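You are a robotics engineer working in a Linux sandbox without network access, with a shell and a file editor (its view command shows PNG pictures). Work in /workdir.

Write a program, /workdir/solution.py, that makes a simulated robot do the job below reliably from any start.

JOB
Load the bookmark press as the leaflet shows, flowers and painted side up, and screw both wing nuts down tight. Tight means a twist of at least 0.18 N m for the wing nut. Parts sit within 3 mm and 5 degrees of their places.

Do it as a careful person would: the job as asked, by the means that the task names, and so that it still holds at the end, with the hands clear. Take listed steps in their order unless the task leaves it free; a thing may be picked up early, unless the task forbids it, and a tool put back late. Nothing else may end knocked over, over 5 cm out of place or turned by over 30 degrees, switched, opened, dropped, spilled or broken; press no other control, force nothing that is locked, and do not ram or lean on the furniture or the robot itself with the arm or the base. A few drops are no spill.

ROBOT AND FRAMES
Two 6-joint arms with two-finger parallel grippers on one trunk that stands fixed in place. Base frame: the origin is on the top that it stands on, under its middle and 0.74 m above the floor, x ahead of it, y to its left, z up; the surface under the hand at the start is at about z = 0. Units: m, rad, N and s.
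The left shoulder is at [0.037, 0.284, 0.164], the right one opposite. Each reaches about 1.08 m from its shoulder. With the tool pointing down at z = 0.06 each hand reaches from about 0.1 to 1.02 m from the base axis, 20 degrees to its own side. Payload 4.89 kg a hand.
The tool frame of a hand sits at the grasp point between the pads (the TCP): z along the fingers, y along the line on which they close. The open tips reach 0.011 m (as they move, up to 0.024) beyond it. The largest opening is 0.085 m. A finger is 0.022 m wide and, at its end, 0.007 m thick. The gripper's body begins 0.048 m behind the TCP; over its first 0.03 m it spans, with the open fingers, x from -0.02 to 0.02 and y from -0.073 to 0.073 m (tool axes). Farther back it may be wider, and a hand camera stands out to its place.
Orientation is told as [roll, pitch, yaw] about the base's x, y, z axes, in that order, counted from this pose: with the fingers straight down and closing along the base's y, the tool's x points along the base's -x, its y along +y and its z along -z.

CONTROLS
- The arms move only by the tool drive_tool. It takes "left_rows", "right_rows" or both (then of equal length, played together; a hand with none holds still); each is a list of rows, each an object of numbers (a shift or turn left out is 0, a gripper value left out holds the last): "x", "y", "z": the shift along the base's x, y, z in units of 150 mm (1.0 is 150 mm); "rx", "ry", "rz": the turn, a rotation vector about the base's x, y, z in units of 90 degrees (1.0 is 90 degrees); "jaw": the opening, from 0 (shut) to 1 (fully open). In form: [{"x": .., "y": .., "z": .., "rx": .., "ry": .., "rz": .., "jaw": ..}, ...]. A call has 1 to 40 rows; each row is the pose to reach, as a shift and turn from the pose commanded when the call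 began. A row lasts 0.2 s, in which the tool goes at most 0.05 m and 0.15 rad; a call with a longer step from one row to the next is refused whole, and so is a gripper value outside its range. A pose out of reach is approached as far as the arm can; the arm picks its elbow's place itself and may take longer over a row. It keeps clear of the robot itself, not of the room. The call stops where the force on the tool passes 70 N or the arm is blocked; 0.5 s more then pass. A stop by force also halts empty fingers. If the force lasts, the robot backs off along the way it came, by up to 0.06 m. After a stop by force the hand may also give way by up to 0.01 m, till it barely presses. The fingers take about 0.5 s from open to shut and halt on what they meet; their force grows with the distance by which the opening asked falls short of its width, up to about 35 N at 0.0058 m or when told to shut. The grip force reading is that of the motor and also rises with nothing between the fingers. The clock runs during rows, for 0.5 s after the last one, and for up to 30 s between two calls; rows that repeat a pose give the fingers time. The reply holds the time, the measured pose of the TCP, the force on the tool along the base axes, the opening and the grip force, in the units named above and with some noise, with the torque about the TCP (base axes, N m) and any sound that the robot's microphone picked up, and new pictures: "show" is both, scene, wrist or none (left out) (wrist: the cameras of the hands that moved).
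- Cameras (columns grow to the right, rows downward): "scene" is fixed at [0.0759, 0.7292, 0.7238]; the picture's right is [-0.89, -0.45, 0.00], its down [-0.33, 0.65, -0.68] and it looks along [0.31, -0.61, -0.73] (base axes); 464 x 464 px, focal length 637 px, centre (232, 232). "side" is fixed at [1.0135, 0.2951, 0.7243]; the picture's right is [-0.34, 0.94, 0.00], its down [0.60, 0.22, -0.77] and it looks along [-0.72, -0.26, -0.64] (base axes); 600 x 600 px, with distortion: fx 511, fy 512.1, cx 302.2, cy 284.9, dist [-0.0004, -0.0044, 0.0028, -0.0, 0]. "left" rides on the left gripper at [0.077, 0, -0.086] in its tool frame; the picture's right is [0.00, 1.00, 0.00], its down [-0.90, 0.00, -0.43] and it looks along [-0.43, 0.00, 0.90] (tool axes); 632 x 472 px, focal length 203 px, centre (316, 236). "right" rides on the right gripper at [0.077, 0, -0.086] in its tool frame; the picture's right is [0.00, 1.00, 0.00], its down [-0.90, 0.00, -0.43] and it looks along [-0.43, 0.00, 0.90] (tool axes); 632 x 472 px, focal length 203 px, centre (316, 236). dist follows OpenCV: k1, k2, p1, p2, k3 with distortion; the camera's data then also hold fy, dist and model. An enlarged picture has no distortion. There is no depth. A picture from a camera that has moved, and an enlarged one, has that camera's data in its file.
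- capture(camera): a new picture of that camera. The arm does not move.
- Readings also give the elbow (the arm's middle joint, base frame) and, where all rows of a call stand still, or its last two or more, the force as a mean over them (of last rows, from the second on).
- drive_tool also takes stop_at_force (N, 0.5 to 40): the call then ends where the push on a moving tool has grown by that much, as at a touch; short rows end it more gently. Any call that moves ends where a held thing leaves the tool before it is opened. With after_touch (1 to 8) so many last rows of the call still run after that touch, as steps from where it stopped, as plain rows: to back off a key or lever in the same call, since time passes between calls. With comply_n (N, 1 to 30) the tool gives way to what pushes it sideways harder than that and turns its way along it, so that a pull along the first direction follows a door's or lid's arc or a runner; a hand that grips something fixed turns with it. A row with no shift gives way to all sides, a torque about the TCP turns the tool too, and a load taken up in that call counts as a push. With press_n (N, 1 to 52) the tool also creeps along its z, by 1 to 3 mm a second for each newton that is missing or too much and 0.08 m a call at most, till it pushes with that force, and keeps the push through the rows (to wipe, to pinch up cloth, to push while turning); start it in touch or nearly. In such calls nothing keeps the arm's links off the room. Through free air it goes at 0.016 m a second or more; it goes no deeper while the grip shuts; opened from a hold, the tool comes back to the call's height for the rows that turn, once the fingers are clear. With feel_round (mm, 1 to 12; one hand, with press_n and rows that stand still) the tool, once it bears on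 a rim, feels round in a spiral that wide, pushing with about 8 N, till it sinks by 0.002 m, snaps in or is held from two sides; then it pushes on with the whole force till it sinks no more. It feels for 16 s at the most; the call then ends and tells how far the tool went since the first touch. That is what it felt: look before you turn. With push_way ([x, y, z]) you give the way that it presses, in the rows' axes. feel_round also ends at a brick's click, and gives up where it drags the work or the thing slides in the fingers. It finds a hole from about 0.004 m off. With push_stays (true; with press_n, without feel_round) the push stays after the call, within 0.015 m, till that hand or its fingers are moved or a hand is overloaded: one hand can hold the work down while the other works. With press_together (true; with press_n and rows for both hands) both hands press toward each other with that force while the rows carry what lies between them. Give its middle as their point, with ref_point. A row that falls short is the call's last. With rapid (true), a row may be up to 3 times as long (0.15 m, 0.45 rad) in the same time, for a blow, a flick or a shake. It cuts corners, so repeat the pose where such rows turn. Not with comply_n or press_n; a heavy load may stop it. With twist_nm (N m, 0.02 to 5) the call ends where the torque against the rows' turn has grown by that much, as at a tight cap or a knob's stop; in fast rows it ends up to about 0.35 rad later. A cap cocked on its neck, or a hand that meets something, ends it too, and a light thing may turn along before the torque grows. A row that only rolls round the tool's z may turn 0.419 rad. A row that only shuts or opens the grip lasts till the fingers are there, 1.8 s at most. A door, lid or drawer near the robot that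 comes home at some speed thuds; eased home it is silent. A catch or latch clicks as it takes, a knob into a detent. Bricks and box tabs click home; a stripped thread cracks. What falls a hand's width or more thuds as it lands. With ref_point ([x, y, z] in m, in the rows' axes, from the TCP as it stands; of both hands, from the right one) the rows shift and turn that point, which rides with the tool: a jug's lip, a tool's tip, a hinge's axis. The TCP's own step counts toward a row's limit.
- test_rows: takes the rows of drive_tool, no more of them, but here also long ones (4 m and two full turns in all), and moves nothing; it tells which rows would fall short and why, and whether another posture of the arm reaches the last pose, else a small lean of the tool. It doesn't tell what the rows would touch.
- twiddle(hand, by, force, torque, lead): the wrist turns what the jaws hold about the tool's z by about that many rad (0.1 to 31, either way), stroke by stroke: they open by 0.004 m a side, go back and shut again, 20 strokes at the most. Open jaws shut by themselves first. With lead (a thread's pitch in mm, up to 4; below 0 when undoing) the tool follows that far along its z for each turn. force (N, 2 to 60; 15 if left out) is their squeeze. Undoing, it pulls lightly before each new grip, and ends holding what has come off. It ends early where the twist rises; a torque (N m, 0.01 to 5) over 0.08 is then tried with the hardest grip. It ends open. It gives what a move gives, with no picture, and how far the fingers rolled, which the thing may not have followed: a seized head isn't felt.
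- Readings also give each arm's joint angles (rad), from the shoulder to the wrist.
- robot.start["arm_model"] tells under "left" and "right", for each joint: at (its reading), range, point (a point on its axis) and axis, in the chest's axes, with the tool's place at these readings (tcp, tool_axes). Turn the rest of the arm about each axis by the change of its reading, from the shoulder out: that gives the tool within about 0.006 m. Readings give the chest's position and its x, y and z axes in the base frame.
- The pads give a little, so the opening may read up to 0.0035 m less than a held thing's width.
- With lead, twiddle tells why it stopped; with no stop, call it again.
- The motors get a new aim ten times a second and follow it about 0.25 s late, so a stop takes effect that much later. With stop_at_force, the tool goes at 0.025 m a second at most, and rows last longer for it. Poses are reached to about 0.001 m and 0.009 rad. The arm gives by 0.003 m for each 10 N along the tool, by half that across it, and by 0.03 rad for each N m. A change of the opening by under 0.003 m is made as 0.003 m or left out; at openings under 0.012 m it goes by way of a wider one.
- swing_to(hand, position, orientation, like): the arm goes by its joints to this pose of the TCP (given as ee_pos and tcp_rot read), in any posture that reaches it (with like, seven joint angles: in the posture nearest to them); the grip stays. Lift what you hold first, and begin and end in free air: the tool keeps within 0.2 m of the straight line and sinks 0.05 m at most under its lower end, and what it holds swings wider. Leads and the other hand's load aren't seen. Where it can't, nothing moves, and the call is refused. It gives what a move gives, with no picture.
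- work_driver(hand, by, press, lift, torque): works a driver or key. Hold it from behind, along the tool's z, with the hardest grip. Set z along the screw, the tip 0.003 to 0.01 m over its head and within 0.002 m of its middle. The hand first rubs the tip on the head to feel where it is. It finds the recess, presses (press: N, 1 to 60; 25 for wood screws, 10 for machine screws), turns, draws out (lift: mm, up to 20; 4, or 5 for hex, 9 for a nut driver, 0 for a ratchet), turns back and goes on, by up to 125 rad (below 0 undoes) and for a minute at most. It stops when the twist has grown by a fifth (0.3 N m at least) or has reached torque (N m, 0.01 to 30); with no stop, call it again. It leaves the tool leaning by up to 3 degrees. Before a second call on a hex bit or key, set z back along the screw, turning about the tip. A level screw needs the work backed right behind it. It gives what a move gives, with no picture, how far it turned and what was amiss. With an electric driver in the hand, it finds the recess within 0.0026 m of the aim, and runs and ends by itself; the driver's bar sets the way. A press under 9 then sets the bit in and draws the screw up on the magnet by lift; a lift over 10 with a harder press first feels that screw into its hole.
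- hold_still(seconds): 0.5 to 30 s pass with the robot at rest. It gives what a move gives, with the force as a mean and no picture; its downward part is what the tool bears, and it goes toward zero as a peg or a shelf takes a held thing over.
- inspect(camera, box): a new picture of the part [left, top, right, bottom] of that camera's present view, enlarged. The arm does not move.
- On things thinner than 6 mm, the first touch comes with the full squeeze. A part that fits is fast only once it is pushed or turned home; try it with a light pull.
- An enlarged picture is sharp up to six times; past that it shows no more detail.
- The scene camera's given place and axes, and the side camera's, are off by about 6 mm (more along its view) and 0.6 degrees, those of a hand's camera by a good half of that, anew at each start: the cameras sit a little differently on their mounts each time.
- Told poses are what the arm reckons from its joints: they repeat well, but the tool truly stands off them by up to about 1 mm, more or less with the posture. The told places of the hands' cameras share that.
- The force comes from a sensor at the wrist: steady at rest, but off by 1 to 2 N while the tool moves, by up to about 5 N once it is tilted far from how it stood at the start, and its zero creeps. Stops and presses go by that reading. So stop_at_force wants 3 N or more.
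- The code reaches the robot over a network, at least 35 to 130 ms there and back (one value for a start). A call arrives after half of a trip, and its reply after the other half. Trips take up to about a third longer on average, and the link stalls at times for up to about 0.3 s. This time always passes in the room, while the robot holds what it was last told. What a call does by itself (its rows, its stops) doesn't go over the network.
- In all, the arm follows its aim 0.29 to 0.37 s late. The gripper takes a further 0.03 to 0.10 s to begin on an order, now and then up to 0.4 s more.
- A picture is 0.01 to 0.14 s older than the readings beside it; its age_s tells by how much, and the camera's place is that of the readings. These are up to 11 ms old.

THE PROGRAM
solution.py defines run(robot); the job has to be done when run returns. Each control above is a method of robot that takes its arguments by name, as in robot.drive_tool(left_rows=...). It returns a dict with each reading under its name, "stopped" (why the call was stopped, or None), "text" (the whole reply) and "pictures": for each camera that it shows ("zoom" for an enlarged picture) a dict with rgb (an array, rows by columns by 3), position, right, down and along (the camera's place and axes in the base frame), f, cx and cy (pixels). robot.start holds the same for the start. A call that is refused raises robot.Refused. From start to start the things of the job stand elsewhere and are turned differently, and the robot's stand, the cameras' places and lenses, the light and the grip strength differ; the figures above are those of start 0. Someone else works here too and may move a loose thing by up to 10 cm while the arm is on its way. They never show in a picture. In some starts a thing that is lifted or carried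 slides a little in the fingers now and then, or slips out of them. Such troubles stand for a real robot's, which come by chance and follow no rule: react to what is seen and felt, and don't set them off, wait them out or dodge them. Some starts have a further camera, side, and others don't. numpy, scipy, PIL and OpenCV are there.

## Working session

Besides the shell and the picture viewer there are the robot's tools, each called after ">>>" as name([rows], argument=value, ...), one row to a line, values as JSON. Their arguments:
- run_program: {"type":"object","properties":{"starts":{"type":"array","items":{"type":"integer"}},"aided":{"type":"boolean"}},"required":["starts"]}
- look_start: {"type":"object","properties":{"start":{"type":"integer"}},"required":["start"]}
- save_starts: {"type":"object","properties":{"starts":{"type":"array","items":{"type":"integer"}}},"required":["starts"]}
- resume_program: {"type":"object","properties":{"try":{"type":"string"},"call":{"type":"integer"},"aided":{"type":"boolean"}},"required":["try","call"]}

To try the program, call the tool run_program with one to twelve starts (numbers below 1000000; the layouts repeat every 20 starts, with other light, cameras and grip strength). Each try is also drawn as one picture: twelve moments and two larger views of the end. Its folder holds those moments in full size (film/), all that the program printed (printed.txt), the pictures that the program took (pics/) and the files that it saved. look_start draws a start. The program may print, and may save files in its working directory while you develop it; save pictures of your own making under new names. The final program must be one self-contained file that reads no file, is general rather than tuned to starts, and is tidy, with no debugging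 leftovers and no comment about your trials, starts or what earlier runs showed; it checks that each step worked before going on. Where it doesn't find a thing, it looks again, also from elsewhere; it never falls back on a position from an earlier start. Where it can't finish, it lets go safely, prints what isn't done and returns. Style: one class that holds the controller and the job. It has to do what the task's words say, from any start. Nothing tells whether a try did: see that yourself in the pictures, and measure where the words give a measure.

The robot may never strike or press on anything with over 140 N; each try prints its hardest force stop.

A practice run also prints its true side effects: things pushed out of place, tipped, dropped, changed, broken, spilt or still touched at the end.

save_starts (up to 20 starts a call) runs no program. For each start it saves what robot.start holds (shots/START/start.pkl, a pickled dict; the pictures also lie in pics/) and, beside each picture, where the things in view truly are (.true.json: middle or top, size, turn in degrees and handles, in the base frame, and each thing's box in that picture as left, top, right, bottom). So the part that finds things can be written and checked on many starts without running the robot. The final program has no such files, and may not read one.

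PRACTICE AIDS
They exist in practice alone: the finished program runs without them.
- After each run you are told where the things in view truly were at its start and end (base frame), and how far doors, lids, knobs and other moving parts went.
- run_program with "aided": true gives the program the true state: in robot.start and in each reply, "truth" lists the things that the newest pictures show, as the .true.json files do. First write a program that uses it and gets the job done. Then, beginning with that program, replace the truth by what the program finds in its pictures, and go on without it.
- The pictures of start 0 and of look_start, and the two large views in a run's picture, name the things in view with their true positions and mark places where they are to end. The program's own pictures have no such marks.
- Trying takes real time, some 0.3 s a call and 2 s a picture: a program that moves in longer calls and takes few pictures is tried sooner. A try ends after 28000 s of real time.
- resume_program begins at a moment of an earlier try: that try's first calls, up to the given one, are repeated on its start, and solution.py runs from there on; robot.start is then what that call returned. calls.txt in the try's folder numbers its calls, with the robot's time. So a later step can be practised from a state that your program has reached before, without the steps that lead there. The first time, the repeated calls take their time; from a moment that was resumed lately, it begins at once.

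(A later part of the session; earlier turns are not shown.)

```bash
cd /workdir && sed -n 420,800p core.py
```

```text
        try:
            reply = getattr(self.robot, control)(**arguments)
        except self.robot.Refused as refusal:
            raise RuntimeError(f"{control} was refused: {refusal}") from refusal
        if "left_ee_pos" in reply:
            self.now = reply
        return reply

    def pose(self, hand):
        return frame(self.now[hand + "_ee_pos"], Rotation.from_euler("xyz", self.now[hand + "_tcp_rot"]).as_matrix() @ DOWN)

    def opening(self, hand):
        return float(np.clip(self.now[hand + "_grip_width"], 0, 0.085))

    def stack_top(self):
        return sum(THICKNESS[kind] for kind in self.stack)

    def forward(self, hand, angles):
        """The tool's pose and each joint's point and axis at these angles."""
        arm, link = self.arms[hand], frame(self.now["chest position"], np.transpose(self.now["chest axes"]))
        points, axes = [], []
        for point, axis, angle in zip(np.array(arm["point"]), np.array(arm["axis"]), angles - arm["at"]):
            points.append(apply(link, point))
            axes.append(link[:3, :3] @ axis)
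            turn = rot(axis * angle)
            link = link @ frame(point - turn @ point, turn)
        return link @ frame(arm["tcp"], np.transpose(arm["tool_axes"])), np.array(points), np.array(axes)

    def joints_for(self, hand, angles, goal):
        """The angles near these that put the tool at the goal, or None."""
        low, high = np.transpose(self.arms[hand]["range"])
        for _ in range(20):
            tool, points, axes = self.forward(hand, angles)
            miss = np.r_[goal[:3, 3] - tool[:3, 3], unrot(goal[:3, :3] @ tool[:3, :3].T)]
            if norm(miss) < 1e-3:
                return angles if np.all((angles > low + 0.02) & (angles < high - 0.02) | (low == high)) else None
            jacobian = np.vstack([np.cross(axes, tool[:3, 3] - points).T, axes.T])
            change = jacobian.T @ np.linalg.solve(jacobian @ jacobian.T + 1e-5 * np.eye(6), miss)
            angles = angles + change * min(1, 0.3 / np.abs(change).max())
        return None

    def clearance(self, hand, angles, opening):
        """The least room between the arm, as a set of balls, and the table, its sides, the leaflet and the press."""
        tool, points, _ = self.forward(hand, angles)
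        half = opening / 2
        fingers = [[0, s * (half + 0.005), z, radius] for s in (-1, 1) for z, radius in ((0.005, 0.009), (-0.02, 0.013))]
        body = [[0, s * y, z, 0.02] for s in (-1, 1) for y, z in ((half + 0.008, -0.045), (half / 2 + 0.032, -0.07))]
        body += [[0, 0, z, 0.038] for z in (-0.095, -0.125, -0.16, -0.2)] + [[0, 0, -0.242, 0.058], [0.072, 0, -0.1, 0.03]]
        balls = np.array(fingers + body)
        centres = np.r_[apply(tool, balls[:, :3]), np.linspace(points[3], points[4], 5), points[5:6]]
        radii = np.r_[balls[:, 3], [0.06] * 6]
        gaps = [(centres[:, 2] - radii)[len(fingers):] - RAIL_TOP, 0.65 - radii - np.abs(centres[:, 1] - self.middle)]
        gaps += [(centres @ solid[:, :3].T + solid[:, 3]).max(1) - radii for solid in self.stand]
        if self.press is not None:
            solid = solids_at(prism(box(-0.1, 0.1, -0.035, 0.035), 0, self.stack_top() + 0.012), self.press)[0]
            gaps.append(((centres @ solid[:, :3].T + solid[:, 3]).max(1) - radii)[len(fingers):])
        return np.concatenate(gaps).min()

    # ------------------------------------------------------------ moving

    def route(self, hand, goals, opening=None, step=0.04):
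        """Row poses through the goals that keep within the joints' ranges and off the room, or None."""
        opening = self.opening(hand) if opening is None else opening
        for long_way in (False, True):
            angles, path = np.array(self.now[hand + "_joint angles"]), [self.pose(hand)]
            least = min(0, self.clearance(hand, angles, opening) - 0.001)
            for goal in goals:
                high = min(path[-1][2, 3], goal[2, 3]) > TRAVEL_Z - 0.015
                legs = between(path[-1], goal, step, long_way and high and gap(path[-1], goal)[1] > 0.3)
                long_way = long_way and len(legs) < 22
                path += legs
            for pose in path[1:]:
                angles = self.joints_for(hand, angles, pose)
                if angles is None or self.clearance(hand, angles, opening) < least:
                    break
            else:
                return path[1:]
        return None

    @staticmethod
    def rows(start, path):
        rows, last = [], np.zeros(3)
        for pose in path:
            turn = unrot(pose[:3, :3] @ start[:3, :3].T)
            last = turn if norm(turn - last) < np.pi else turn * (1 - 2 * np.pi / norm(turn))
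            move = np.r_[(pose[:3, 3] - start[:3, 3]) / 0.15, last / (np.pi / 2)]
            rows.append(dict(zip(("x", "y", "z", "rx", "ry", "rz"), move.tolist())))
        return rows

    def plan(self, hand, goal, *further, opening=None):
        """A path over the things on the table to the goal, from which the further poses can be reached, or None."""
        start = self.pose(hand)
        rise, above = (shifted(pose, UP * max(0, TRAVEL_Z - pose[2, 3])) for pose in (start, goal))
        hub = tool_at([0.36, 0.18 * SIDE[hand], 0.25])
        for goals in ([rise, above, goal], [rise, hub, above, goal]):
            path = self.route(hand, goals + list(further), opening)
            if path:
                rows = self.rows(start, path[::-1][::len(path) // 40 + 1][::-1])
                if not any("short" in key for key in self.call("test_rows", **{hand + "_rows": rows})):
                    ends = [i for i, pose in enumerate(path) if max(gap(pose, goal)) < 1e-6]
                    return path[:ends[0] + 1]
        return None

    def follow(self, hand, path, **options):
        """Drive along a path; True if the call was stopped."""
        start, path = self.pose(hand), path + path[-1:]
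        for i in range(0, len(path), 40):
            if self.call("drive_tool", **{hand + "_rows": self.rows(start, path[i:i + 40])}, **options)["stopped"]:
                return True
            start = path[i:i + 40][-1]
        distance, angle = gap(self.pose(hand), path[-1])
        if distance > 0.008 or angle > 0.05:
            raise RuntimeError(f"the {hand} hand fell short of its goal")
        return False

    def go(self, hand, path):
        if path is None:
            raise RuntimeError(f"the {hand} hand has no clear way")
        if self.follow(hand, path):
            raise RuntimeError(self.now["stopped"])

    def travel(self, hand, goal):
        self.go(hand, self.plan(hand, goal))

    def move(self, hand, goal):
        self.go(hand, self.route(hand, [goal]))

    def rise(self, hand, height):
        self.move(hand, shifted(self.pose(hand), UP * max(0, height - self.pose(hand)[2, 3])))

    def settle(self, hand, goal):
        """Move, then take out what the joints' play leaves over."""
        for _ in range(4):
            self.move(hand, goal)
            distance, angle = gap(self.pose(hand), goal)
            if distance < 0.0003 and angle < 0.003:
                break

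    def lower(self, hand, goal, gently=0.008, force=3):
        """Go straight to the goal, slowly at the end; True if a touch ended it."""
        start = self.pose(hand)
        near = shifted(goal, (start - goal)[:3, 3] * gently / max(gap(start, goal)[0], gently))
        return self.follow(hand, between(start, near, 0.004) + between(near, goal, 0.001), stop_at_force=force)

    def turn(self, hand, angle, pace, sink=0.0, **options):
        """Turn the hand about the vertical; True if the call was stopped."""
        steps = np.linspace(0, 1, int(abs(angle) / pace) + 2)[1:]
        rows = [{"rz": float(angle * t / (np.pi / 2)), "z": float(-sink * t / 0.15)} for t in steps]
        return bool(self.call("drive_tool", **{hand + "_rows": rows}, **options)["stopped"])

    def ease_off(self, hand):
        """Give way to the force on the hand, so that it does not spring when it opens."""
        give = np.array(self.now[hand + "_ft_force"]) * ARM_GIVE
        if norm(give) > 0.0008:
            self.call("drive_tool", **{hand + "_rows": [dict(zip("xyz", (give / 0.15).tolist()))] * 2})

    def grip(self, hand, opening):
        self.call("drive_tool", **{hand + "_rows": [{"jaw": opening / 0.085}] * 2})
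        return self.opening(hand)

    def park(self, hand):
        rest = tool_at([0.38, 0.33 * SIDE[hand], 0.45])
        if gap(self.pose(hand), rest)[0] > 0.02:
            self.travel(hand, rest)

    def choose(self, hand):
        """Give this hand the table."""
        self.park("right" if hand == "left" else "left")
        self.active = hand
        return hand

    def hands_for(self, place):
        return sorted(SIDE, key=lambda hand: -SIDE[hand] * place[1] - 0.1 * (hand == self.active))

    def take_hold(self, hand, part, width, opening, rests=()):
        """Shut the fingers on a part of this width and lift it. Returns its pose in the tool's frame."""
        held = inv(self.pose(hand)) @ part
        self.grip(hand, opening)
        self.load[hand] = {"width": width, "held": held, "rests": [*rests, part]}
        self.check_grip(hand)
        self.rise(hand, TRAVEL_Z)
        self.check_grip(hand)
        return held

    def holds(self, hand):
        return hand in self.load and abs(self.opening(hand) - self.load[hand]["width"]) < 0.004

    def check_grip(self, hand):
        if not self.holds(hand):
            raise RuntimeError(f"the {hand} hand does not hold its part")

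    def release(self, hand):
        """Open the fingers clear of the part, and note where it is left."""
        self.last_place = apply(self.pose(hand), self.load.pop(hand)["held"][:3, 3])
        self.grip(hand, float(np.clip(self.opening(hand) + 0.014, 0.042, 0.085)))

    def put_back(self, hand):
        """Lower the held part onto the first of its resting places that the hand can reach."""
        for rest, turn in itertools.product(self.load[hand]["rests"], (0, np.pi)):
            tool = rest @ level(0, 0, 0, turn) @ inv(self.load[hand]["held"])
            path = self.plan(hand, shifted(tool, 0.035 * UP), tool)
            if path:
                self.go(hand, path)
                self.lower(hand, tool, 0.02)
                return
        self.lower(hand, shifted(self.pose(hand), UP * (0.02 - self.pose(hand)[2, 3])))

    def let_go(self, hand):
        """Put down what the hand still holds, open and rise."""
        with contextlib.suppress(RuntimeError):
            if self.holds(hand):
                self.put_back(hand)
        if hand in self.load:
            self.release(hand)
        elif self.opening(hand) < 0.04:
            self.ease_off(hand)
            self.grip(hand, 0.042)
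        self.rise(hand, TRAVEL_Z)

    def persist(self, tries, step, *arguments):
        """Do a step; after a mishap, free the hands and do it anew."""
        for left in reversed(range(tries)):
            try:
                return step(*arguments)
            except RuntimeError:
                for hand in SIDE:
                    self.let_go(hand)
                if not left:
                    raise

    # ------------------------------------------------------------ looking

    def view(self, hand, picture):
        image, centre = picture["rgb"].astype(np.float32), np.array([picture["cx"], picture["cy"]]) - 0.5
        f = picture["f"]
        if picture.get("dist") is not None:
            lens, ideal = (np.array([[f, 0, centre[0]], [0, fy, centre[1]], [0, 0, 1]]) for fy in (picture["fy"], f))
            image = cv2.undistort(image, lens, np.array(picture["dist"], float), None, ideal)
        tool = self.pose(hand)
        return {"hand": hand, "image": cv2.GaussianBlur(image, (0, 0), 0.6), "f": f, "centre": centre,
                "camera": tool @ self.mount[hand], "solids": solids_at(gripper_shape(self.opening(hand)), tool) + self.stand}

    def look(self, hand):
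        return self.view(hand, self.call("capture", camera=hand)["pictures"][hand])

    def magnify(self, view, point, size):
        """An enlarged picture of about this size (m) round a point."""
        whole = np.array(view["image"].shape[1::-1])
        pixels = np.ptp(project(view, point + size / 2 * np.r_[np.eye(3), -np.eye(3)]), axis=0).max()
        half = whole / 2 * np.clip(pixels / whole[1], 1 / 6, 0.9)
        middle = np.clip(project(view, point), half + 1, whole - half - 1)
        reply = self.call("inspect", camera=view["hand"], box=np.r_[middle - half, middle + half].astype(int).tolist())
        zoom = self.view(view["hand"], reply["pictures"]["zoom"])
        return dict(zoom, image=cv2.GaussianBlur(zoom["image"], (0, 0), 0.8), solids=view["solids"])

    def survey(self, hand, stations):
        self.choose(hand)
        self.grip(hand, 0.085)
        views = []
        for x, y, z, yaw in stations:
            self.travel(hand, tool_at([x, y * SIDE[hand], z], yaw * DEG * SIDE[hand]))
            views.append(self.look(hand))
        return views

    def tints(self, view, points):
        """The colours at those of the points that are in sight."""
        seen = points[in_sight(view, points)]
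        if not len(seen):
            return np.zeros((0, 2))
        return chroma(sample(view["image"], project(view, seen)[None])[0]) - self.wood.get(view["hand"], 0)

    def coloured(self, view, kind, points):
        tints, tolerance = self.tints(view, points), 0.035 + 0.12 * norm(TINT[kind]) + 0.06 * (kind == "base")
        return len(tints) > len(points) / 4 and norm(np.median(tints, 0) - TINT[kind]) < tolerance

    def find_slabs(self, views, kind, guesses, radius, freedom):
        """(pose, support) of the sheets of this kind, or the press, near the guessed poses; the clearest first."""
        shape, face, found = self.shapes[kind], self.stack[-1] if kind == "press" else kind, []
        border = grid(np.linspace(-0.088, 0.088, 23), (-0.022, 0.022))
        for view in views:
            matches = (pose for pose in search(view, shape, guesses, radius, 0.002)
                       if self.coloured(view, face, apply(pose, border)))
            for match in itertools.islice(matches, 6):
                result = fit([view], shape, match, freedom, 0.004)
                found.append(fit(views, shape, result[0], freedom, 0.004) if views[1:] and result[1] > 0.35 else result)
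        return distinct([(pose, support) for pose, support in found if support > (0.4 if kind == "press" else 0.46)])

    def any_way_round(self, views, kind, middle, radius, freedom, slope=0.0, bank=0.0):
        lean = frame(axes=rot([0, slope, 0]) @ rot([bank, 0, 0]))
        return self.find_slabs(views, kind, [level(*middle, yaw * DEG) @ lean for yaw in range(-87, 91, 3)], radius, freedom)

    def look_twice(self, place):
        """Yield two views of a place, from either side of it."""
        hand = self.choose(self.hands_for(place)[0])
        self.grip(hand, 0.085)
        y = np.clip(place[1], -0.4, 0.4)
        x = np.clip(place[0], np.interp(abs(y), (0.15, 0.3), (0.29, 0.35)), self.leaflet[0, 3] - 0.06)
        for yaw in sorted((-55 * DEG, 55 * DEG), key=lambda yaw: abs(yaw - lean_and_yaw(self.pose(hand))[1])):
            self.travel(hand, tool_at([x, y, 0.17], yaw))
            yield self.look(hand)

    def calibrate(self, hand, views, sheets):
        """Find how the camera sits, such that all its views agree on where the sheets lie."""
        marks = []
        for view, (index, (kind, pose)) in itertools.product(views, enumerate(sheets)):
            guesses = [pose @ level(0, 0, 0, yaw * DEG) for yaw in (0, -1.5, 1.5)]
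            for seen, _ in self.find_slabs([view], kind, guesses, 0.02, STEADY)[:1]:
                points, tangents = outline(self.shapes[kind], seen, view["camera"][:3, 3])
                shown = in_sight(view, points)
                offset, strength, way, _ = edge_offsets(view, points[shown], tangents[shown], 0.0004)
                marks.append((view["camera"], index, apply(inv(seen), points[shown]),
                              apply(inv(view["camera"]), points[shown] + way * offset[:, None]),
                              way @ view["camera"][:3, :3] * strength[:, None]))
        if len(marks) < 8:
            raise RuntimeError(f"the {hand} camera shows too few sheets to be calibrated")

        def unpack(values):
            return frame(values[:3], rot(values[3:6])), [
                level(pose[0, 3] + x, pose[1, 3] + y, RAIL_TOP + THICKNESS[kind], heading(pose) + yaw)
                for (kind, pose), (x, y, yaw) in zip(sheets, values[6:].reshape(-1, 3))]

        def misses(values):
            error, poses = unpack(values)
            return 1000 * np.concatenate([np.sum((apply(inv(camera @ error) @ poses[index], points) - seen) * way, 1)
                                          for camera, index, points, seen, way in marks] + [0.05 * values])

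        result = least_squares(misses, np.zeros(6 + 3 * len(sheets)), loss="cauchy", f_scale=0.4, x_scale=0.001)
        if np.median(np.abs(result.fun)) > 0.35:
            raise RuntimeError(f"the {hand} camera's views do not agree")
        error, poses = unpack(result.x)
        self.mount[hand] = self.mount[hand] @ error
        for view in views:
            view["camera"] = view["camera"] @ error
        return [(kind, pose) for (kind, _), pose in zip(sheets, poses)]

    def find_leaflet(self, views):
        """The foot of the leaflet: a long strip of paper with bare wood before and beside it."""
        cell, paper, count = 0.004, 0, 1e-3
        for view in views:
            image, valid, points = top_view(view, np.array([0.5, 0, 0]), 0.45, cell)
            tints = chroma(image) - self.wood[view["hand"]]
            paper, count = paper + valid * (tints @ TINT["leaflet"] > 0.5 * norm(TINT["leaflet"]) ** 2), count + valid
        pattern = np.zeros((125, 12), np.float32)
        pattern[10:115, :6], pattern[:, 6:], pattern[10:115, 6:] = -1, -1, 1
        match = cv2.filter2D((paper / count - 0.5).astype(np.float32), -1, pattern, borderType=cv2.BORDER_CONSTANT)
        match[np.abs(points[..., 0] - 0.5) > 0.13] = 0
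        if match.max() < 0.25 * pattern.size:
            raise RuntimeError("the leaflet was not found")
        x, y, _ = points.reshape(-1, 3)[match.argmax()]
        self.leaflet = level(x - cell, y, 0)
        wedge = prism(np.array([[0, 0], [0.2, 0], [0.2, 0.27], [0.155, 0.27]]), -0.22, 0.22)
        self.stand = solids_at(wedge, self.leaflet @ frame(axes=rot([np.pi / 2, 0, 0])))
        for view in views:
            view["solids"] = view["solids"] + self.stand

    def take_stock(self):
        """Look the table over: the leaflet, the sheets, the cameras' mounts and the press."""
        surveys = {hand: self.survey(hand, OVERVIEW + CLOSE_VIEWS) for hand in SIDE}
        overviews = [view for views in surveys.values() for view in views[:len(OVERVIEW)]]
        self.wood, self.places = {}, {kind: [] for kind in ORDER}
        for hand, views in surveys.items():
            table = grid(np.arange(0.14, 0.46, 0.01), SIDE[hand] * np.arange(-0.1, 0.45, 0.01))
            self.wood[hand] = np.median(np.vstack([self.tints(view, table) for view in views[:len(OVERVIEW)]]), 0)
        self.find_leaflet(overviews)
        for hand, views in surveys.items():
            sheets = []
            for view, kind in itertools.product(views[:2], sorted(set(ORDER))):
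                middle = 0.34, 0.3 * SIDE[hand], RAIL_TOP + THICKNESS[kind]
                for pose, support in self.any_way_round([view], kind, middle, 0.24, STEADY):
                    if support > 0.57 and all(gap(pose, old)[0] > 0.05 for _, old in sheets):
                        sheets.append((kind, pose))
            sheets = self.calibrate(hand, views, sheets)
            guesses = [pose @ level(0, y, -pose[2, 3]) for _, pose in sheets for y in (-0.084, 0, 0.084)]
            self.boards[hand] = max((fit(views, self.shapes["rest board"], guess, FLAT) for guess in guesses),
                                    key=lambda result: result[1])[0]
            for kind, pose in sheets:
                self.places[kind].append(pose)
        self.middle = np.mean([board[1, 3] for board in self.boards.values()])
        if not self.see_press(overviews[::len(OVERVIEW)]):
            raise RuntimeError("the press was not found")
```

```bash
cd /workdir && sed -n 800,1345p core.py
```

```text
    def see_press(self, views):
        """Find the press, about where it was or farther off; False if the views do not show it."""
        place = (0.32, self.middle) if self.press is None else self.press[:2, 3]
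        found = [match for radius in (0.012, 0.06, 0.2)
                 for match in self.any_way_round(views, "press", (*place, self.stack_top()), radius, FLAT)]
        for pose, _ in distinct(found)[:1]:
            yaw = 0 if self.press is None else heading(self.press)
            self.press = level(*pose[:2, 3], 0, yaw + wrap(2 * (heading(pose) - yaw)) / 2)
        return bool(found)

    def bolt(self, end):
        return apply(self.press, [end * BOLT_X, 0, BOLT_TOP])

    def see_bolt(self, view, end):
        """The top of a bolt, from an enlarged picture; None if it is not where the press's pose puts it."""
        shape, guess = bolt_shape(min(0.02, BOLT_TOP - self.stack_top() - 0.002)), frame(self.bolt(end))
        zoom = self.magnify(view, guess[:3, 3] - 0.005 * UP, 0.04)
        starts = [guess, *itertools.islice(search(zoom, shape, [guess], 0.003, 0.0003), 2)]
        pose, support = max((fit([zoom], shape, start, (0.003, 0.003) + (1e-5,) * 4, 0.001) for start in starts),
                            key=lambda result: result[1])
        return pose[:3, 3] if support > 0.42 else None

    def hover_over_press(self, hand, station, held):
        """Go to station(), which follows the press, and find the press from there; held() gives the hand's load."""
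        for height in (0, 0.1, 0, 0.18, 0):
            self.travel(hand, shifted(station(), UP * height))
            view = self.look(hand)
            load = held(view)
            aim = station()
            if self.see_press([view]) and not height and gap(aim, station())[0] < 0.012:
                return view, load
        raise RuntimeError("the press is not in sight")

    # ------------------------------------------------------------ the sheets

    def levelled(self, views, kind, sheet, support):
        """The sheet's pose, made exactly level if it seems to lie flat on the table, on a rest board or on the rails."""
        heights = apply(sheet, grid((-0.095, 0.095), (-0.028, 0.028)))[:, 2]
        tops = np.array([0, BOARD_TOP, RAIL_TOP]) + THICKNESS[kind]
        top = tops[np.abs(tops - heights.min()).argmin()]
        if np.abs(heights - top).max() < 0.012:
            flat, flat_support = fit(views, self.shapes[kind], level(*sheet[:2, 3], top, heading(sheet)), FLAT, 0.003)
            DEBUG.append((round(np.abs(heights - top).max()*1000,1),round(flat_support-support,2),top))
            if flat_support > support - 0.04 or np.abs(heights - top).max() < 0.0025:
                return flat
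        return sheet

    def flowers_up(self, view, kind, sheet):
        tints = self.tints(view, apply(sheet, grid(np.linspace(-0.055, 0.055, 23), (-0.008, 0.008))))
        return kind == "card" or np.sum(norm(tints - TINT[kind], axis=1) > 0.3) > 0.25 * max(len(tints), 20)

    def spot_sheet(self, views, kind, place, radius):
        """The pose of the face-up sheet of this kind that is nearest to a place, however it lies, or None."""
        def possible(pose):
            corners = apply(pose, grid((-0.088, 0.088), (-0.021, 0.021)))
            return (corners[:, 2].min() > 0 and not hidden(views[0]["camera"][:3, 3], corners, self.stand).any()
                    and any(self.flowers_up(view, kind, pose) for view in views))

        found = []
        for z, slope, bank in LIES:
            matches = self.any_way_round(views, kind, (*place[:2], z), radius, LOOSE, slope * DEG, bank * DEG)
            found = distinct(found + [match for match in matches if possible(match[0])])
            if any(support > 0.62 and norm(pose[:2, 3] - place[:2]) < 0.05 for pose, support in found):
                break
        found.sort(key=lambda sheet: norm(sheet[0][:2, 3] - place[:2]) - 0.3 * sheet[1])
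        return self.levelled(views, kind, *found[0]) if found else None

    def find_sheet(self, kind):
        """The pose of the sheet in work, looked for where it was last and then all over the table."""
        around = [np.array([0.35, self.middle + y, 0]) for y in (0, 0.3, -0.3)]
        for place in around if self.last_place is None else [self.last_place] + around:
            sheet = self.spot_sheet(list(self.look_twice(place)), kind, place, 0.16)
            if sheet is not None:
                self.last_place = sheet[:3, 3]
                return sheet
        raise RuntimeError(f"the {kind} was not found")

    def clutter(self):
        """The solids that are known to be in the way: the table, and what lies on it but for the sheet in work."""
        things = [(self.shapes["press"], shifted(self.press, UP * self.stack_top()))]
        things += [(self.shapes["rest board"], pose) for pose in self.boards.values()]
        things += [(self.shapes[kind], pose) for kind, poses in self.places.items() for pose in poses]
        return [np.array([[0, 0, 1, 0]]), *self.stand] + [solid for thing in things for solid in solids_at(*thing)]

    def pinches(self, kind, sheet):
        """Yield the pinches on a sheet's long edges that the hand has room for, those in its middle first.

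        Each is the tool's pose in the sheet's frame, with the open tips level with its top, and the width to grip.
        """
        solids, bank = self.clutter(), np.arcsin(sheet[2, 1])
        slants = (0, bank) if 0.1 < abs(bank) < 0.55 else (0,)
        for along, slant, turn in itertools.product((0.008, 0.028, 0.055, 0.08), slants, (0, np.pi)):
            width = SHEET_WIDTH * np.cos(slant) + THICKNESS[kind] * abs(np.sin(slant))
            tool = frame([along * np.cos(turn), 0, -THICKNESS[kind] / 2], rot([-slant, 0, 0]) @ rot(UP * turn) @ DOWN)
            edges = apply(inv(tool), grid([0], (-SHEET_WIDTH / 2, SHEET_WIDTH / 2)))
            tool = tool @ frame([0, 0, edges[:, 2].max() - finger_reach(width + SLACK)])
            if all(room(apply(sheet @ tool, gripper_points(width + SLACK) + depth * UP), solids) > -0.0005
                   for depth in (0.0012, -0.015, -0.03, -0.045)):
                yield tool, width

    def strokes(self, kind, sheet):
        """(tool's pose, shift) of the free strokes that would move a sheet: to a pinch, or else into the open.

        A sheet that lies flat is drawn along by its face; one that leans is pushed by an end or its upper edge.
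        """
        solids, lean, strokes = self.clutter()[1:], np.sign(sheet[2, 1]) * (abs(sheet[2, 1]) > 0.1), []
        face = apply(sheet, grid(np.linspace(-0.092, 0.092, 13), np.linspace(-0.025, 0.025, 5)))
        edges = (0, 180) if abs(sheet[2, 1]) > 0.72 else (0, 180, -90 * lean)
        for angle in np.array(edges if lean else range(0, 360, 30)) * DEG:
            way, tips, yaw = rot(UP * (heading(sheet) + angle))[:, 0], sheet[:3, 3], heading(sheet) + np.pi / 2
            if lean:
                edge = [-0.095 * np.cos(angle), -0.028 * np.sin(angle) - 0.008 * lean * np.cos(angle) ** 2, 0]
                tips, yaw = apply(sheet, edge) - 0.015 * way - 0.002 * UP, heading(sheet) + angle
            tool, before = tool_at(tips + UP * finger_reach(0.012), yaw), None
            for far in np.arange(0, 0.125, 0.01):
                goal, moved = shifted(sheet, far * way), np.r_[face + UP * 0.002, apply(tool, gripper_points(0.012))]
                if room(moved + far * way, solids) < -0.001 or goal[0, 3] < min(0.21, sheet[0, 3]):
                    break
                along = next((abs(pinch[0, 3]) for pinch, _ in self.pinches(kind, goal)), None)
                if None not in (along, before):
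                    strokes.append((far + 1.5 * max(along, before), tool, (far + 0.004) * way))
                elif far > 0.015:
                    spaces = [min(room(point[None] * [1, 1, 0], solids), 0.03) for point in face[::2] + far * way]
                    strokes.append((1 - np.mean(spaces), tool, (far + 0.004) * way))
                before = along
        return [stroke[1:] for stroke in sorted(strokes, key=lambda stroke: stroke[0])]

    def draw_clear(self, kind, sheet):
        """Move a sheet that the fingers cannot get at."""
        strokes = self.strokes(kind, sheet)[:12]
        for hand, (tool, shift), turn in itertools.product(self.hands_for(sheet[:3, 3]), strokes, (0, np.pi)):
            tool = tool @ level(0, 0, 0, turn)
            path = self.plan(self.choose(hand), shifted(tool, 0.03 * UP), tool, shifted(tool, shift), opening=0.012)
            if path:
                break
        else:
            raise RuntimeError(f"the {kind} is out of reach")
        self.grip(hand, 0.012)
        self.go(hand, path)
        touched = self.lower(hand, shifted(tool, -0.004 * UP))
        if abs(sheet[2, 1]) > 0.1:
            self.move(hand, shifted(self.pose(hand), 0.001 * touched * UP))
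            self.follow(hand, between(self.pose(hand), shifted(self.pose(hand), shift), 0.003), stop_at_force=4)
        elif touched:
            stroke = [self.pose(hand)] * 4 + between(self.pose(hand), shifted(self.pose(hand), shift), 0.003)
            self.call("drive_tool", **{hand + "_rows": self.rows(stroke[0], stroke)}, press_n=4)
        self.last_place = sheet[:3, 3] + shift / 2
        self.rise(hand, TRAVEL_Z)

    def take_sheet(self, kind, sheet):
        """Pinch a sheet and lift it. Returns the hand and the sheet's pose in the tool's frame.

        The open finger tips feel whether there is room beside the sheet; if there is none, it is drawn clear.
        """
        def pinch(depth):
            return sheet @ tool @ frame(depth * UP)

        def look_again():
            views = [self.look(hand)]
            for match in self.find_slabs(views, kind, [sheet], 0.008, STEADY)[:1]:
                return self.levelled(views, kind, *match)
            raise RuntimeError(f"the {kind} is no longer where it was")

        blocked = []
        for hand, (tool, width) in itertools.product(self.hands_for(sheet[:3, 3]), self.pinches(kind, sheet)):
            if any(abs(tool[0, 3] - along) < 0.025 for along in blocked):
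                continue
            path = self.plan(self.choose(hand), pinch(-0.045), pinch(0.005), opening=width + SLACK)
            if path is None:
                continue
            self.grip(hand, width + SLACK)
            self.go(hand, path)
            sheet = look_again()
            self.settle(hand, pinch(-0.035))
            self.lower(hand, pinch(THICKNESS[kind] + 0.0026))
            if (inv(pinch(0)) @ self.pose(hand))[2, 3] > 0.002 + 0.002 * (abs(pinch(0)[2, 1]) > 0.2):
                self.move(hand, self.pose(hand) @ frame(UP * (finger_reach(width + SLACK) - finger_reach(width))))
                return hand, self.take_hold(hand, sheet, width, width - 0.007, self.free_rails)
            self.move(hand, pinch(-0.045))
            blocked.append(tool[0, 3])
        self.draw_clear(kind, sheet)
        raise RuntimeError(f"the fingers found no room beside the {kind}")

    def see_held_sheet(self, view, kind, held):
        """The held sheet's pose in the tool's frame, measured anew. It is added to what blocks the view."""
        hand, shape = view["hand"], self.shapes[kind]
        self.check_grip(hand)
        tool, freedom = self.pose(hand), (0.005, 0.002, 0.003, 0.06, 0.05, 0.01)
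        sheet, support = fit([view], shape, tool @ held, freedom)
        if support < 0.55:
            slides = itertools.product(np.arange(-0.03, 0.031, 0.005), (0, 0.004, -0.004), np.arange(-16, 17, 4) * DEG)
            sheet, support = max((fit([view], shape, tool @ held @ frame([x, 0, z], rot([0, pitch, 0])), freedom)
                                  for x, z, pitch in slides), key=lambda result: result[1])
        if support < 0.45:
            raise RuntimeError(f"the {kind} is not seen in the hand")
        zooms = [self.magnify(view, apply(sheet, [end * BOLT_X, 0, 0]), 0.07) for end in (-1, 1)]
        sheet = fit([view] + zooms, shape, sheet, freedom, 0.001)[0]
        view["solids"] = view["solids"] + solids_at(shape, sheet)
        return inv(tool) @ sheet

    def slip_on(self, hand, kind, held):
        """Bring the held sheet's holes down over both bolts and let go."""
        def crosswise():
            yaw = heading(self.press) - np.copysign(np.pi / 2, heading(self.press))
            return tool_at(apply(level(*self.press[:2, 3], TRAVEL_Z, yaw), [0.03, 0, 0]), yaw)

        def tool_for(clearance):
            return shifted(self.press, UP * (BOLT_TOP + clearance + THICKNESS[kind])) @ inv(held)

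        for _ in range(4):
            view, held = self.hover_over_press(hand, crosswise, lambda view: self.see_held_sheet(view, kind, held))
            rear, front = self.see_bolt(view, -1), self.see_bolt(view, 1)
            if rear is None or front is None or abs(norm(front - rear) - 2 * BOLT_X) > 0.003:
                continue
            self.press = level(*(rear + front)[:2] / 2, 0, np.arctan2(*(front - rear)[1::-1]))
            self.travel(hand, tool_for(0.008))
            held = self.see_held_sheet(self.look(hand), kind, held)
            self.settle(hand, tool_for(0.003))
            self.lower(hand, tool_for(-0.008), 0.011, force=4)
            self.check_grip(hand)
            if self.pose(hand)[2, 3] < tool_for(-0.0055)[2, 3]:
                tips = apply(tool_for(0), finger_corners(SHEET_WIDTH))[:, 2].min()
                self.lower(hand, tool_for(self.stack_top() + 0.0015 - min(tips, BOLT_TOP)), 0.002, force=6)
                if self.see_bolt(self.look(hand), -1) is not None:
                    self.release(hand)
                    return
        raise RuntimeError(f"the {kind} did not go onto the bolts")

    def seated(self, kind):
        """Whether a sheet of this kind that was left at the press lies on the stack with the bolts through it."""
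        if self.last_place is None or norm(self.last_place[:2] - self.press[:2, 3]) > 0.05:
            return False
        hand = self.choose(self.active)
        self.travel(hand, tool_at(apply(self.press, [0.04, 0, 0.15]), heading(self.press)))
        view, top = self.look(hand), shifted(self.press, UP * (self.stack_top() + THICKNESS[kind]))
        corners = [grid(x * np.linspace(0.06, 0.088, 8), (y * 0.019, y * 0.023)) for x in (-1, 1) for y in (-1, 1)]
        return (all(self.coloured(view, kind, apply(top, corner)) for corner in corners)
                and all(self.see_bolt(view, end) is not None for end in (-1, 1)))

    def lay(self, kind):
        if not self.seated(kind):
            hand, held = self.take_sheet(kind, self.find_sheet(kind))
            if abs(held[0, 3]) > 0.03 or abs(held[2, 1]) > 0.08:
                raise RuntimeError(f"the {kind} has to be taken anew, squarely and in its middle")
            self.slip_on(hand, kind, held)
            if not self.seated(kind):
                raise RuntimeError(f"the {kind} does not lie on the stack")
        self.stack.append(kind)
< truncated lines 250-261 >
...count = grey + valid * steel, count + valid
        grey = (grey / count).astype(np.float32)
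        spots = cv2.GaussianBlur(grey, (0, 0), 2) - 1.5 * cv2.GaussianBlur(grey, (0, 0), 8)
        local = apply(inv(self.leaflet), points)
        open_table = (points[..., 0] > 0.05) & (np.abs(points[..., 1] - self.middle) < 0.57)
        open_table &= local[..., 0] < np.where(np.abs(local[..., 1]) < 0.22, 0, 0.19)
        peaks = (spots == cv2.dilate(spots, np.ones((13, 13)))) & (spots > 0.06) & open_table
        off_press = np.any(np.abs(apply(inv(self.press), points[peaks]))[:, :2] > (0.125, 0.05), 1)
        return points[peaks][np.argsort(-spots[peaks] * np.where(off_press, 1, 0.1))][:6]

    def best_nut(self, views, starts, freedom):
        return max((fit(views, self.nut, start, freedom, 0.0015) for start in starts),
                   key=lambda result: result[1], default=(None, 0))

    def examine(self, place, attitudes):
        """The pose of a nut near this place, from two enlarged pictures; None if there is none."""
        guesses = [frame(place, rot(UP * yaw * DEG) @ rot([slope * DEG, 0, 0]) @ rot(UP * roll * DEG))
                   for slope, roll in attitudes for yaw in range(0, 360 if slope else 180, 12)]
        zooms, sightings = [], []
        for view in self.look_twice(place):
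            zooms.append(self.magnify(view, place, 0.08))
            matches = itertools.islice(search(zooms[-1], self.nut, guesses, 0.02, 0.0007), 16)
            fits = [fit(zooms[-1:], self.nut, match, (0.005,) * 3 + (0.2,) * 3, 0.0015) for match in matches]
            sightings.append([pose for pose, _ in sorted(fits, key=lambda result: -result[1])[:4]])
        starts, eyes = [], [zoom["camera"][:3, 3] for zoom in zooms]
        for pair in itertools.product(*sightings):
            rays = np.column_stack([pose[:3, 3] - eye for pose, eye in zip(pair, eyes)])
            lengths = np.linalg.lstsq(rays * [1, -1], eyes[1] - eyes[0], rcond=None)[0]
            starts += [frame((sum(eyes) + rays @ lengths) / 2, pose[:3, :3]) for pose in pair]
        nut, support = self.best_nut(zooms, starts, (0.005,) * 3 + (0.2,) * 3)
        return nut if support > 0.36 else None

    def find_nut(self):
        """The pose of a loose nut, looked for where it was last and then all over the table."""
        def places():
            if self.last_place is not None:
                over_press = np.all(np.abs(apply(inv(self.press), self.last_place)[:2]) < (0.1, 0.035))
                yield np.array([*self.last_place[:2], 0.012 + self.stack_top() * over_press])
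            for hand in self.hands_for([0, 0] if self.last_place is None else self.last_place):
                views = self.survey(hand, OVERVIEW)
                self.see_press(views[:1])
                yield from self.steel_spots(views)

        for place in places():
            nut = self.examine(place, NUT_ATTITUDES)
            if nut is not None and all(norm(nut[:3, 3] - self.bolt(end)) > 0.015 for end in self.nuts):
                self.last_place = nut[:3, 3]
                return nut
        raise RuntimeError("no loose wing nut was found")

    def pinch_pose(self, nut, yaw, pitch):
        """The tool's pose for a pinch across the wing tips."""
        wing_tips = apply(nut, [[-NUT_SPAN / 2, 0, 0.006], [NUT_SPAN / 2, 0, 0.006]])
        slope = np.arcsin(nut[2, 0]) * np.sign(np.sin(heading(nut) - yaw))
        tool = tool_at([0, 0, 0], yaw, pitch, slope - np.clip(slope, -20 * DEG, 20 * DEG))
        pad = [-0.006 * np.sign(pitch), 0, finger_reach(NUT_SPAN) - 0.005]
        tool = shifted(tool, wing_tips.mean(0) - apply(tool, pad))
        floor = apply(nut, self.nut["edges"][:, 0])[:, 2].min()
        lowest = max(floor + 0.0006, wing_tips[:, 2].min() - 0.007)
        return shifted(tool, UP * (lowest - apply(tool, finger_corners(NUT_SPAN))[:, 2].min()))

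    @staticmethod
    def ways_to_set_down(held):
        """(cost, yaw, pitch), best first: leave the nut standing, or else lying with its wings toward the robot."""
        ways = []
        for yaw, pitch in itertools.product((0, -90, 90), range(-20, 71, 10)):
            nut = tool_at([0, 0, 0], yaw * DEG, pitch * DEG) @ held
            slope = tilt(nut) / DEG
            cost = slope if slope < 27 else 130 + abs(slope - 90) + 30 * nut[0, 2]
            ways.append((cost + abs(pitch) / 10 + abs(yaw) / 3, yaw * DEG, pitch * DEG))
        return sorted(ways)

    def take_nut(self, nut):
        """Pinch a nut and lift it. Returns the hand and the nut's pose in the tool's frame."""
        def cost(way):
            held = inv(self.pinch_pose(nut, heading(nut) + way[0] + way[1], way[2])) @ nut
            effort = -100 if held[2, 2] < -0.98 else self.ways_to_set_down(held)[0][0]
            return effort + (8 * abs(way[1]) + 1.2 * abs(way[2])) / DEG + np.sin(heading(nut)) * -np.sign(way[0])

        ways = sorted(itertools.product((-np.pi / 2, np.pi / 2), np.array([0, -8, 8]) * DEG,
                                        np.array([0, -20, 20, 35, 50]) * DEG), key=cost)
        for hand, (side, skew, pitch) in itertools.product(self.hands_for(nut[:3, 3]), ways):
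            self.choose(hand)
            pinch = self.pinch_pose(nut, heading(nut) + side + skew, pitch)
            path = self.plan(hand, shifted(pinch, 0.04 * UP), pinch, opening=0.044)
            if path:
                break
        else:
            raise RuntimeError("the wing nut is out of reach")
        self.grip(hand, 0.044)
        self.go(hand, path)
        zoom = self.magnify(self.look(hand), nut[:3, 3], 0.05)
        starts = [nut, *itertools.islice(search(zoom, self.nut, [nut], 0.005, 0.0005), 2)]
        nut, support = self.best_nut([zoom], starts, (0.0007,) * 3 + (0.03,) * 3)
        if support < 0.33:
            raise RuntimeError("the wing nut is no longer where it was")
        pinch = self.pinch_pose(nut, heading(nut) + side + skew, pitch)
        self.settle(hand, shifted(pinch, 0.02 * UP))
        if self.lower(hand, pinch):
            self.move(hand, shifted(self.pose(hand), 0.0015 * UP))
        return hand, self.take_hold(hand, nut, NUT_SPAN, 0.02)

    def set_down(self, hand, held):
        """Put the held nut on the hand's rest board, standing if the hand can lean far enough."""
        points = np.r_[apply(held, self.nut["edges"][:, 0]), finger_corners(NUT_SPAN)]
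        spots = apply(self.boards[hand], grid([-0.008], SIDE[hand] * np.array([0.084, 0.034])))
        for (_, yaw, pitch), spot in itertools.product(self.ways_to_set_down(held), spots):
            tool = tool_at([0, 0, 0], yaw, pitch)
            tool = shifted(tool, [*(spot - apply(tool, held[:3, 3]))[:2], BOARD_TOP - apply(tool, points)[:, 2].min()])
            path = self.plan(hand, shifted(tool, 0.025 * UP), tool)
            if path:
                break
        else:
            raise RuntimeError("there is no room to set the wing nut down")
        self.go(hand, path)
        self.lower(hand, shifted(tool, -0.012 * UP), 0.017)
        self.check_grip(hand)
        self.release(hand)
        self.rise(hand, TRAVEL_Z)

    def see_held_nut(self, view, held):
        """The held nut's pose in the tool's frame, measured anew."""
        self.check_grip(view["hand"])
        tool = self.pose(view["hand"])
        zoom = self.magnify(view, apply(tool, held[:3, 3]), 0.04)
        guesses = [tool @ frame(held[:3, 3], rot([0, pitch * DEG, 0]) @ held[:3, :3]) for pitch in range(-20, 21, 10)]
        starts = [tool @ held, *itertools.islice(search(zoom, self.nut, guesses, 0.008, 0.0004), 4)]
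        nut, support = self.best_nut([zoom], starts, (0.003, 0.003, 0.001, 0.1, 0.02, 0.05))
        if support < 0.3:
            raise RuntimeError("the wing nut is not seen in the hand")
        return inv(tool) @ nut

    def stroke_start(self, hand, end):
        """A yaw from which this hand can turn half a turn and a little more over the bolt, or None."""
        place = self.bolt(end) + 0.023 * UP
        for yaw in np.array([95, 60, 130, 25, 160, -10]) * DEG:
            sweep = [tool_at(place, yaw - turn) for turn in (0, 1.7, 3.4)]
            if self.plan(hand, tool_at([*place[:2], TRAVEL_Z], yaw), *sweep, opening=0.042):
                return yaw
        return None

    def start_thread(self, hand, held):
        """Set the upright nut on a free bolt and give it its first half turn."""
        for end in sorted({-1, 1} - set(self.nuts), key=lambda end: -self.bolt(end)[1] * SIDE[hand]):
            yaw = self.stroke_start(hand, end)
            if yaw is not None:
                break
        else:
            raise RuntimeError("the free bolt is out of reach")
        for _ in range(4):
            view, held = self.hover_over_press(hand, lambda: tool_at([*self.bolt(end)[:2], TRAVEL_Z + 0.01], yaw),
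                                               lambda view: self.see_held_nut(view, held))
            if held[2, 2] > -np.cos(5 * DEG):
                return self.set_down(hand, held)
            top = self.see_bolt(view, end)
            if top is None:
                continue
            tool = tool_at([0, 0, 0], yaw)
            tool = shifted(tool, top - apply(tool @ held, [0, 0, -NUT_HEIGHT / 2]))
            self.settle(hand, shifted(tool, 0.004 * UP))
            touched = self.lower(hand, shifted(tool, -0.007 * UP), 0.011)
            if touched and self.pose(hand)[2, 3] < tool[2, 3] - 0.0015:
                self.turn(hand, -np.pi, 0.2, press_n=3, twist_nm=0.12)
                self.check_grip(hand)
                self.ease_off(hand)
                self.release(hand)
                self.rise(hand, TRAVEL_Z)
                self.last_place = None
                self.nuts.append(end)
                return None
        raise RuntimeError("the wing nut did not go onto the bolt")

    def see_nut_on_bolt(self, end):
        """The pose of the nut on this bolt. If it is gone, the bolt counts as free again."""
        for _ in range(2):
            nut = self.examine(self.bolt(end) + 0.003 * UP, NUT_ATTITUDES[:1])
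            self.see_press([self.look(self.active)])
            if nut is not None and norm((nut[:3, 3] - self.bolt(end))[:2]) < 0.005:
                return nut
        self.tight.discard(end)
        if self.see_bolt(self.look(self.active), end) is not None:
            self.nuts.remove(end)
        raise RuntimeError("the wing nut is not seen on its bolt")

    def grip_wings(self, hand):
        if not 0.0015 < self.grip(hand, 0) < 0.007:
            raise RuntimeError("the fingers do not hold the wings")

    def screw_down(self, hand, nut, top_yaw, seated):
        """Grip the wings by their faces, run the nut down stroke by stroke and tighten it."""
        yaw, end_yaw = top_yaw - (top_yaw - heading(nut)) % np.pi, top_yaw - np.pi - 0.2
        place = nut[:3, 3] + UP * (0.0018 + finger_reach(0.003))
        self.grip(hand, 0.042)
        self.travel(hand, tool_at(place + 0.02 * UP, yaw))
        self.settle(hand, tool_at(place + 0.012 * UP, yaw))
        if self.lower(hand, tool_at(place, yaw)):
            raise RuntimeError("the fingers met something above the wing nut")
        unloaded, free_run = self.now[hand + "_moment"][2], nut[2, 3] - NUT_HEIGHT / 2 - self.stack_top()
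        self.grip_wings(hand)
        slack = 0
        for _ in range(90):
            yaw += wrap(lean_and_yaw(self.pose(hand))[1] - yaw)
            if yaw - end_yaw < 0.15:
                self.ease_off(hand)
                self.grip(hand, 0.042)
                self.turn(hand, np.pi, 0.4)
                self.grip_wings(hand)
                yaw += np.pi
            elif not seated:
                angle = yaw - end_yaw - 0.05
                sink = angle / (2 * np.pi) * THREAD_PITCH
                seated = self.turn(hand, -angle, 0.3 if free_run > 0.002 else 0.12, sink, twist_nm=0.09)
                yaw, free_run, slack = yaw - angle / 2, free_run - sink, 0
            else:
                self.turn(hand, -0.1, 0.1, press_n=HOLD_DOWN)
                twist = self.now[hand + "_moment"][2] - unloaded
                if twist >= TWIST:
                    self.ease_off(hand)
                    self.grip(hand, 0.042)
                    self.rise(hand, TRAVEL_Z)
                    return
                slack += twist < 0.08
                seated = slack < 4
                if not seated:
                    self.ease_off(hand)
        raise RuntimeError("the wing nut does not come tight")

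    def tighten(self, end):
        """Screw the nut on this bolt tight, and see that it sits on the board."""
        nut = self.see_nut_on_bolt(end)
        for hand in self.hands_for(nut[:3, 3]):
            yaw = self.stroke_start(self.choose(hand), end)
            if yaw is not None:
                break
        else:
            raise RuntimeError("the wing nut on the bolt is out of reach")
        self.screw_down(hand, nut, yaw, end in self.tight)
        self.tight.discard(end)
        if self.see_nut_on_bolt(end)[2, 3] - NUT_HEIGHT / 2 > self.stack_top() + 0.002:
            raise RuntimeError("the wing nut has stopped above the board")
        self.tight.add(end)

    def fasten(self):
        """Bring one more nut onto a bolt, standing it up first if need be, and screw it tight."""
        for _ in range(6):
            for end in set(self.nuts) - self.tight:
                return self.tighten(end)
            hand, held = self.take_nut(self.find_nut())
            if held[2, 2] < -np.cos(5 * DEG):
                self.start_thread(hand, held)
            else:
                self.set_down(hand, held)
        raise RuntimeError("the wing nut could not be stood up")

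    # ------------------------------------------------------------ the job

    def run(self):
        try:
            for hand in SIDE:
                self.rise(hand, 0.34)
            self.persist(3, self.take_stock)
            for kind in ORDER:
                self.last_place = None
                if self.places[kind]:
                    self.free_rails.insert(0, self.places[kind].pop())
                    self.last_place = self.free_rails[0][:3, 3]
                self.persist(12, self.lay, kind)
            self.last_place = None
            while len(self.tight) < 2:
                self.persist(8, self.fasten)
            self.persist(3, self.tighten, self.nuts[0])
        except RuntimeError as trouble:
            print(f"Stopped: {trouble}.")
        try:
            for hand in SIDE:
                self.let_go(hand)
                self.park(hand)
        except RuntimeError as trouble:
            print(f"The hands are not parked: {trouble}.")
        left = [f"lay the {kind}" for kind in ORDER[len(self.stack) - 1:]]
        left += ["screw a wing nut tight"] * (2 - len(self.tight))
        print("Not done: " + ", ".join(left) + "." if left else "The press is loaded and both wing nuts are tight.")


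def run(robot):
    BookmarkPress(robot).run()
```

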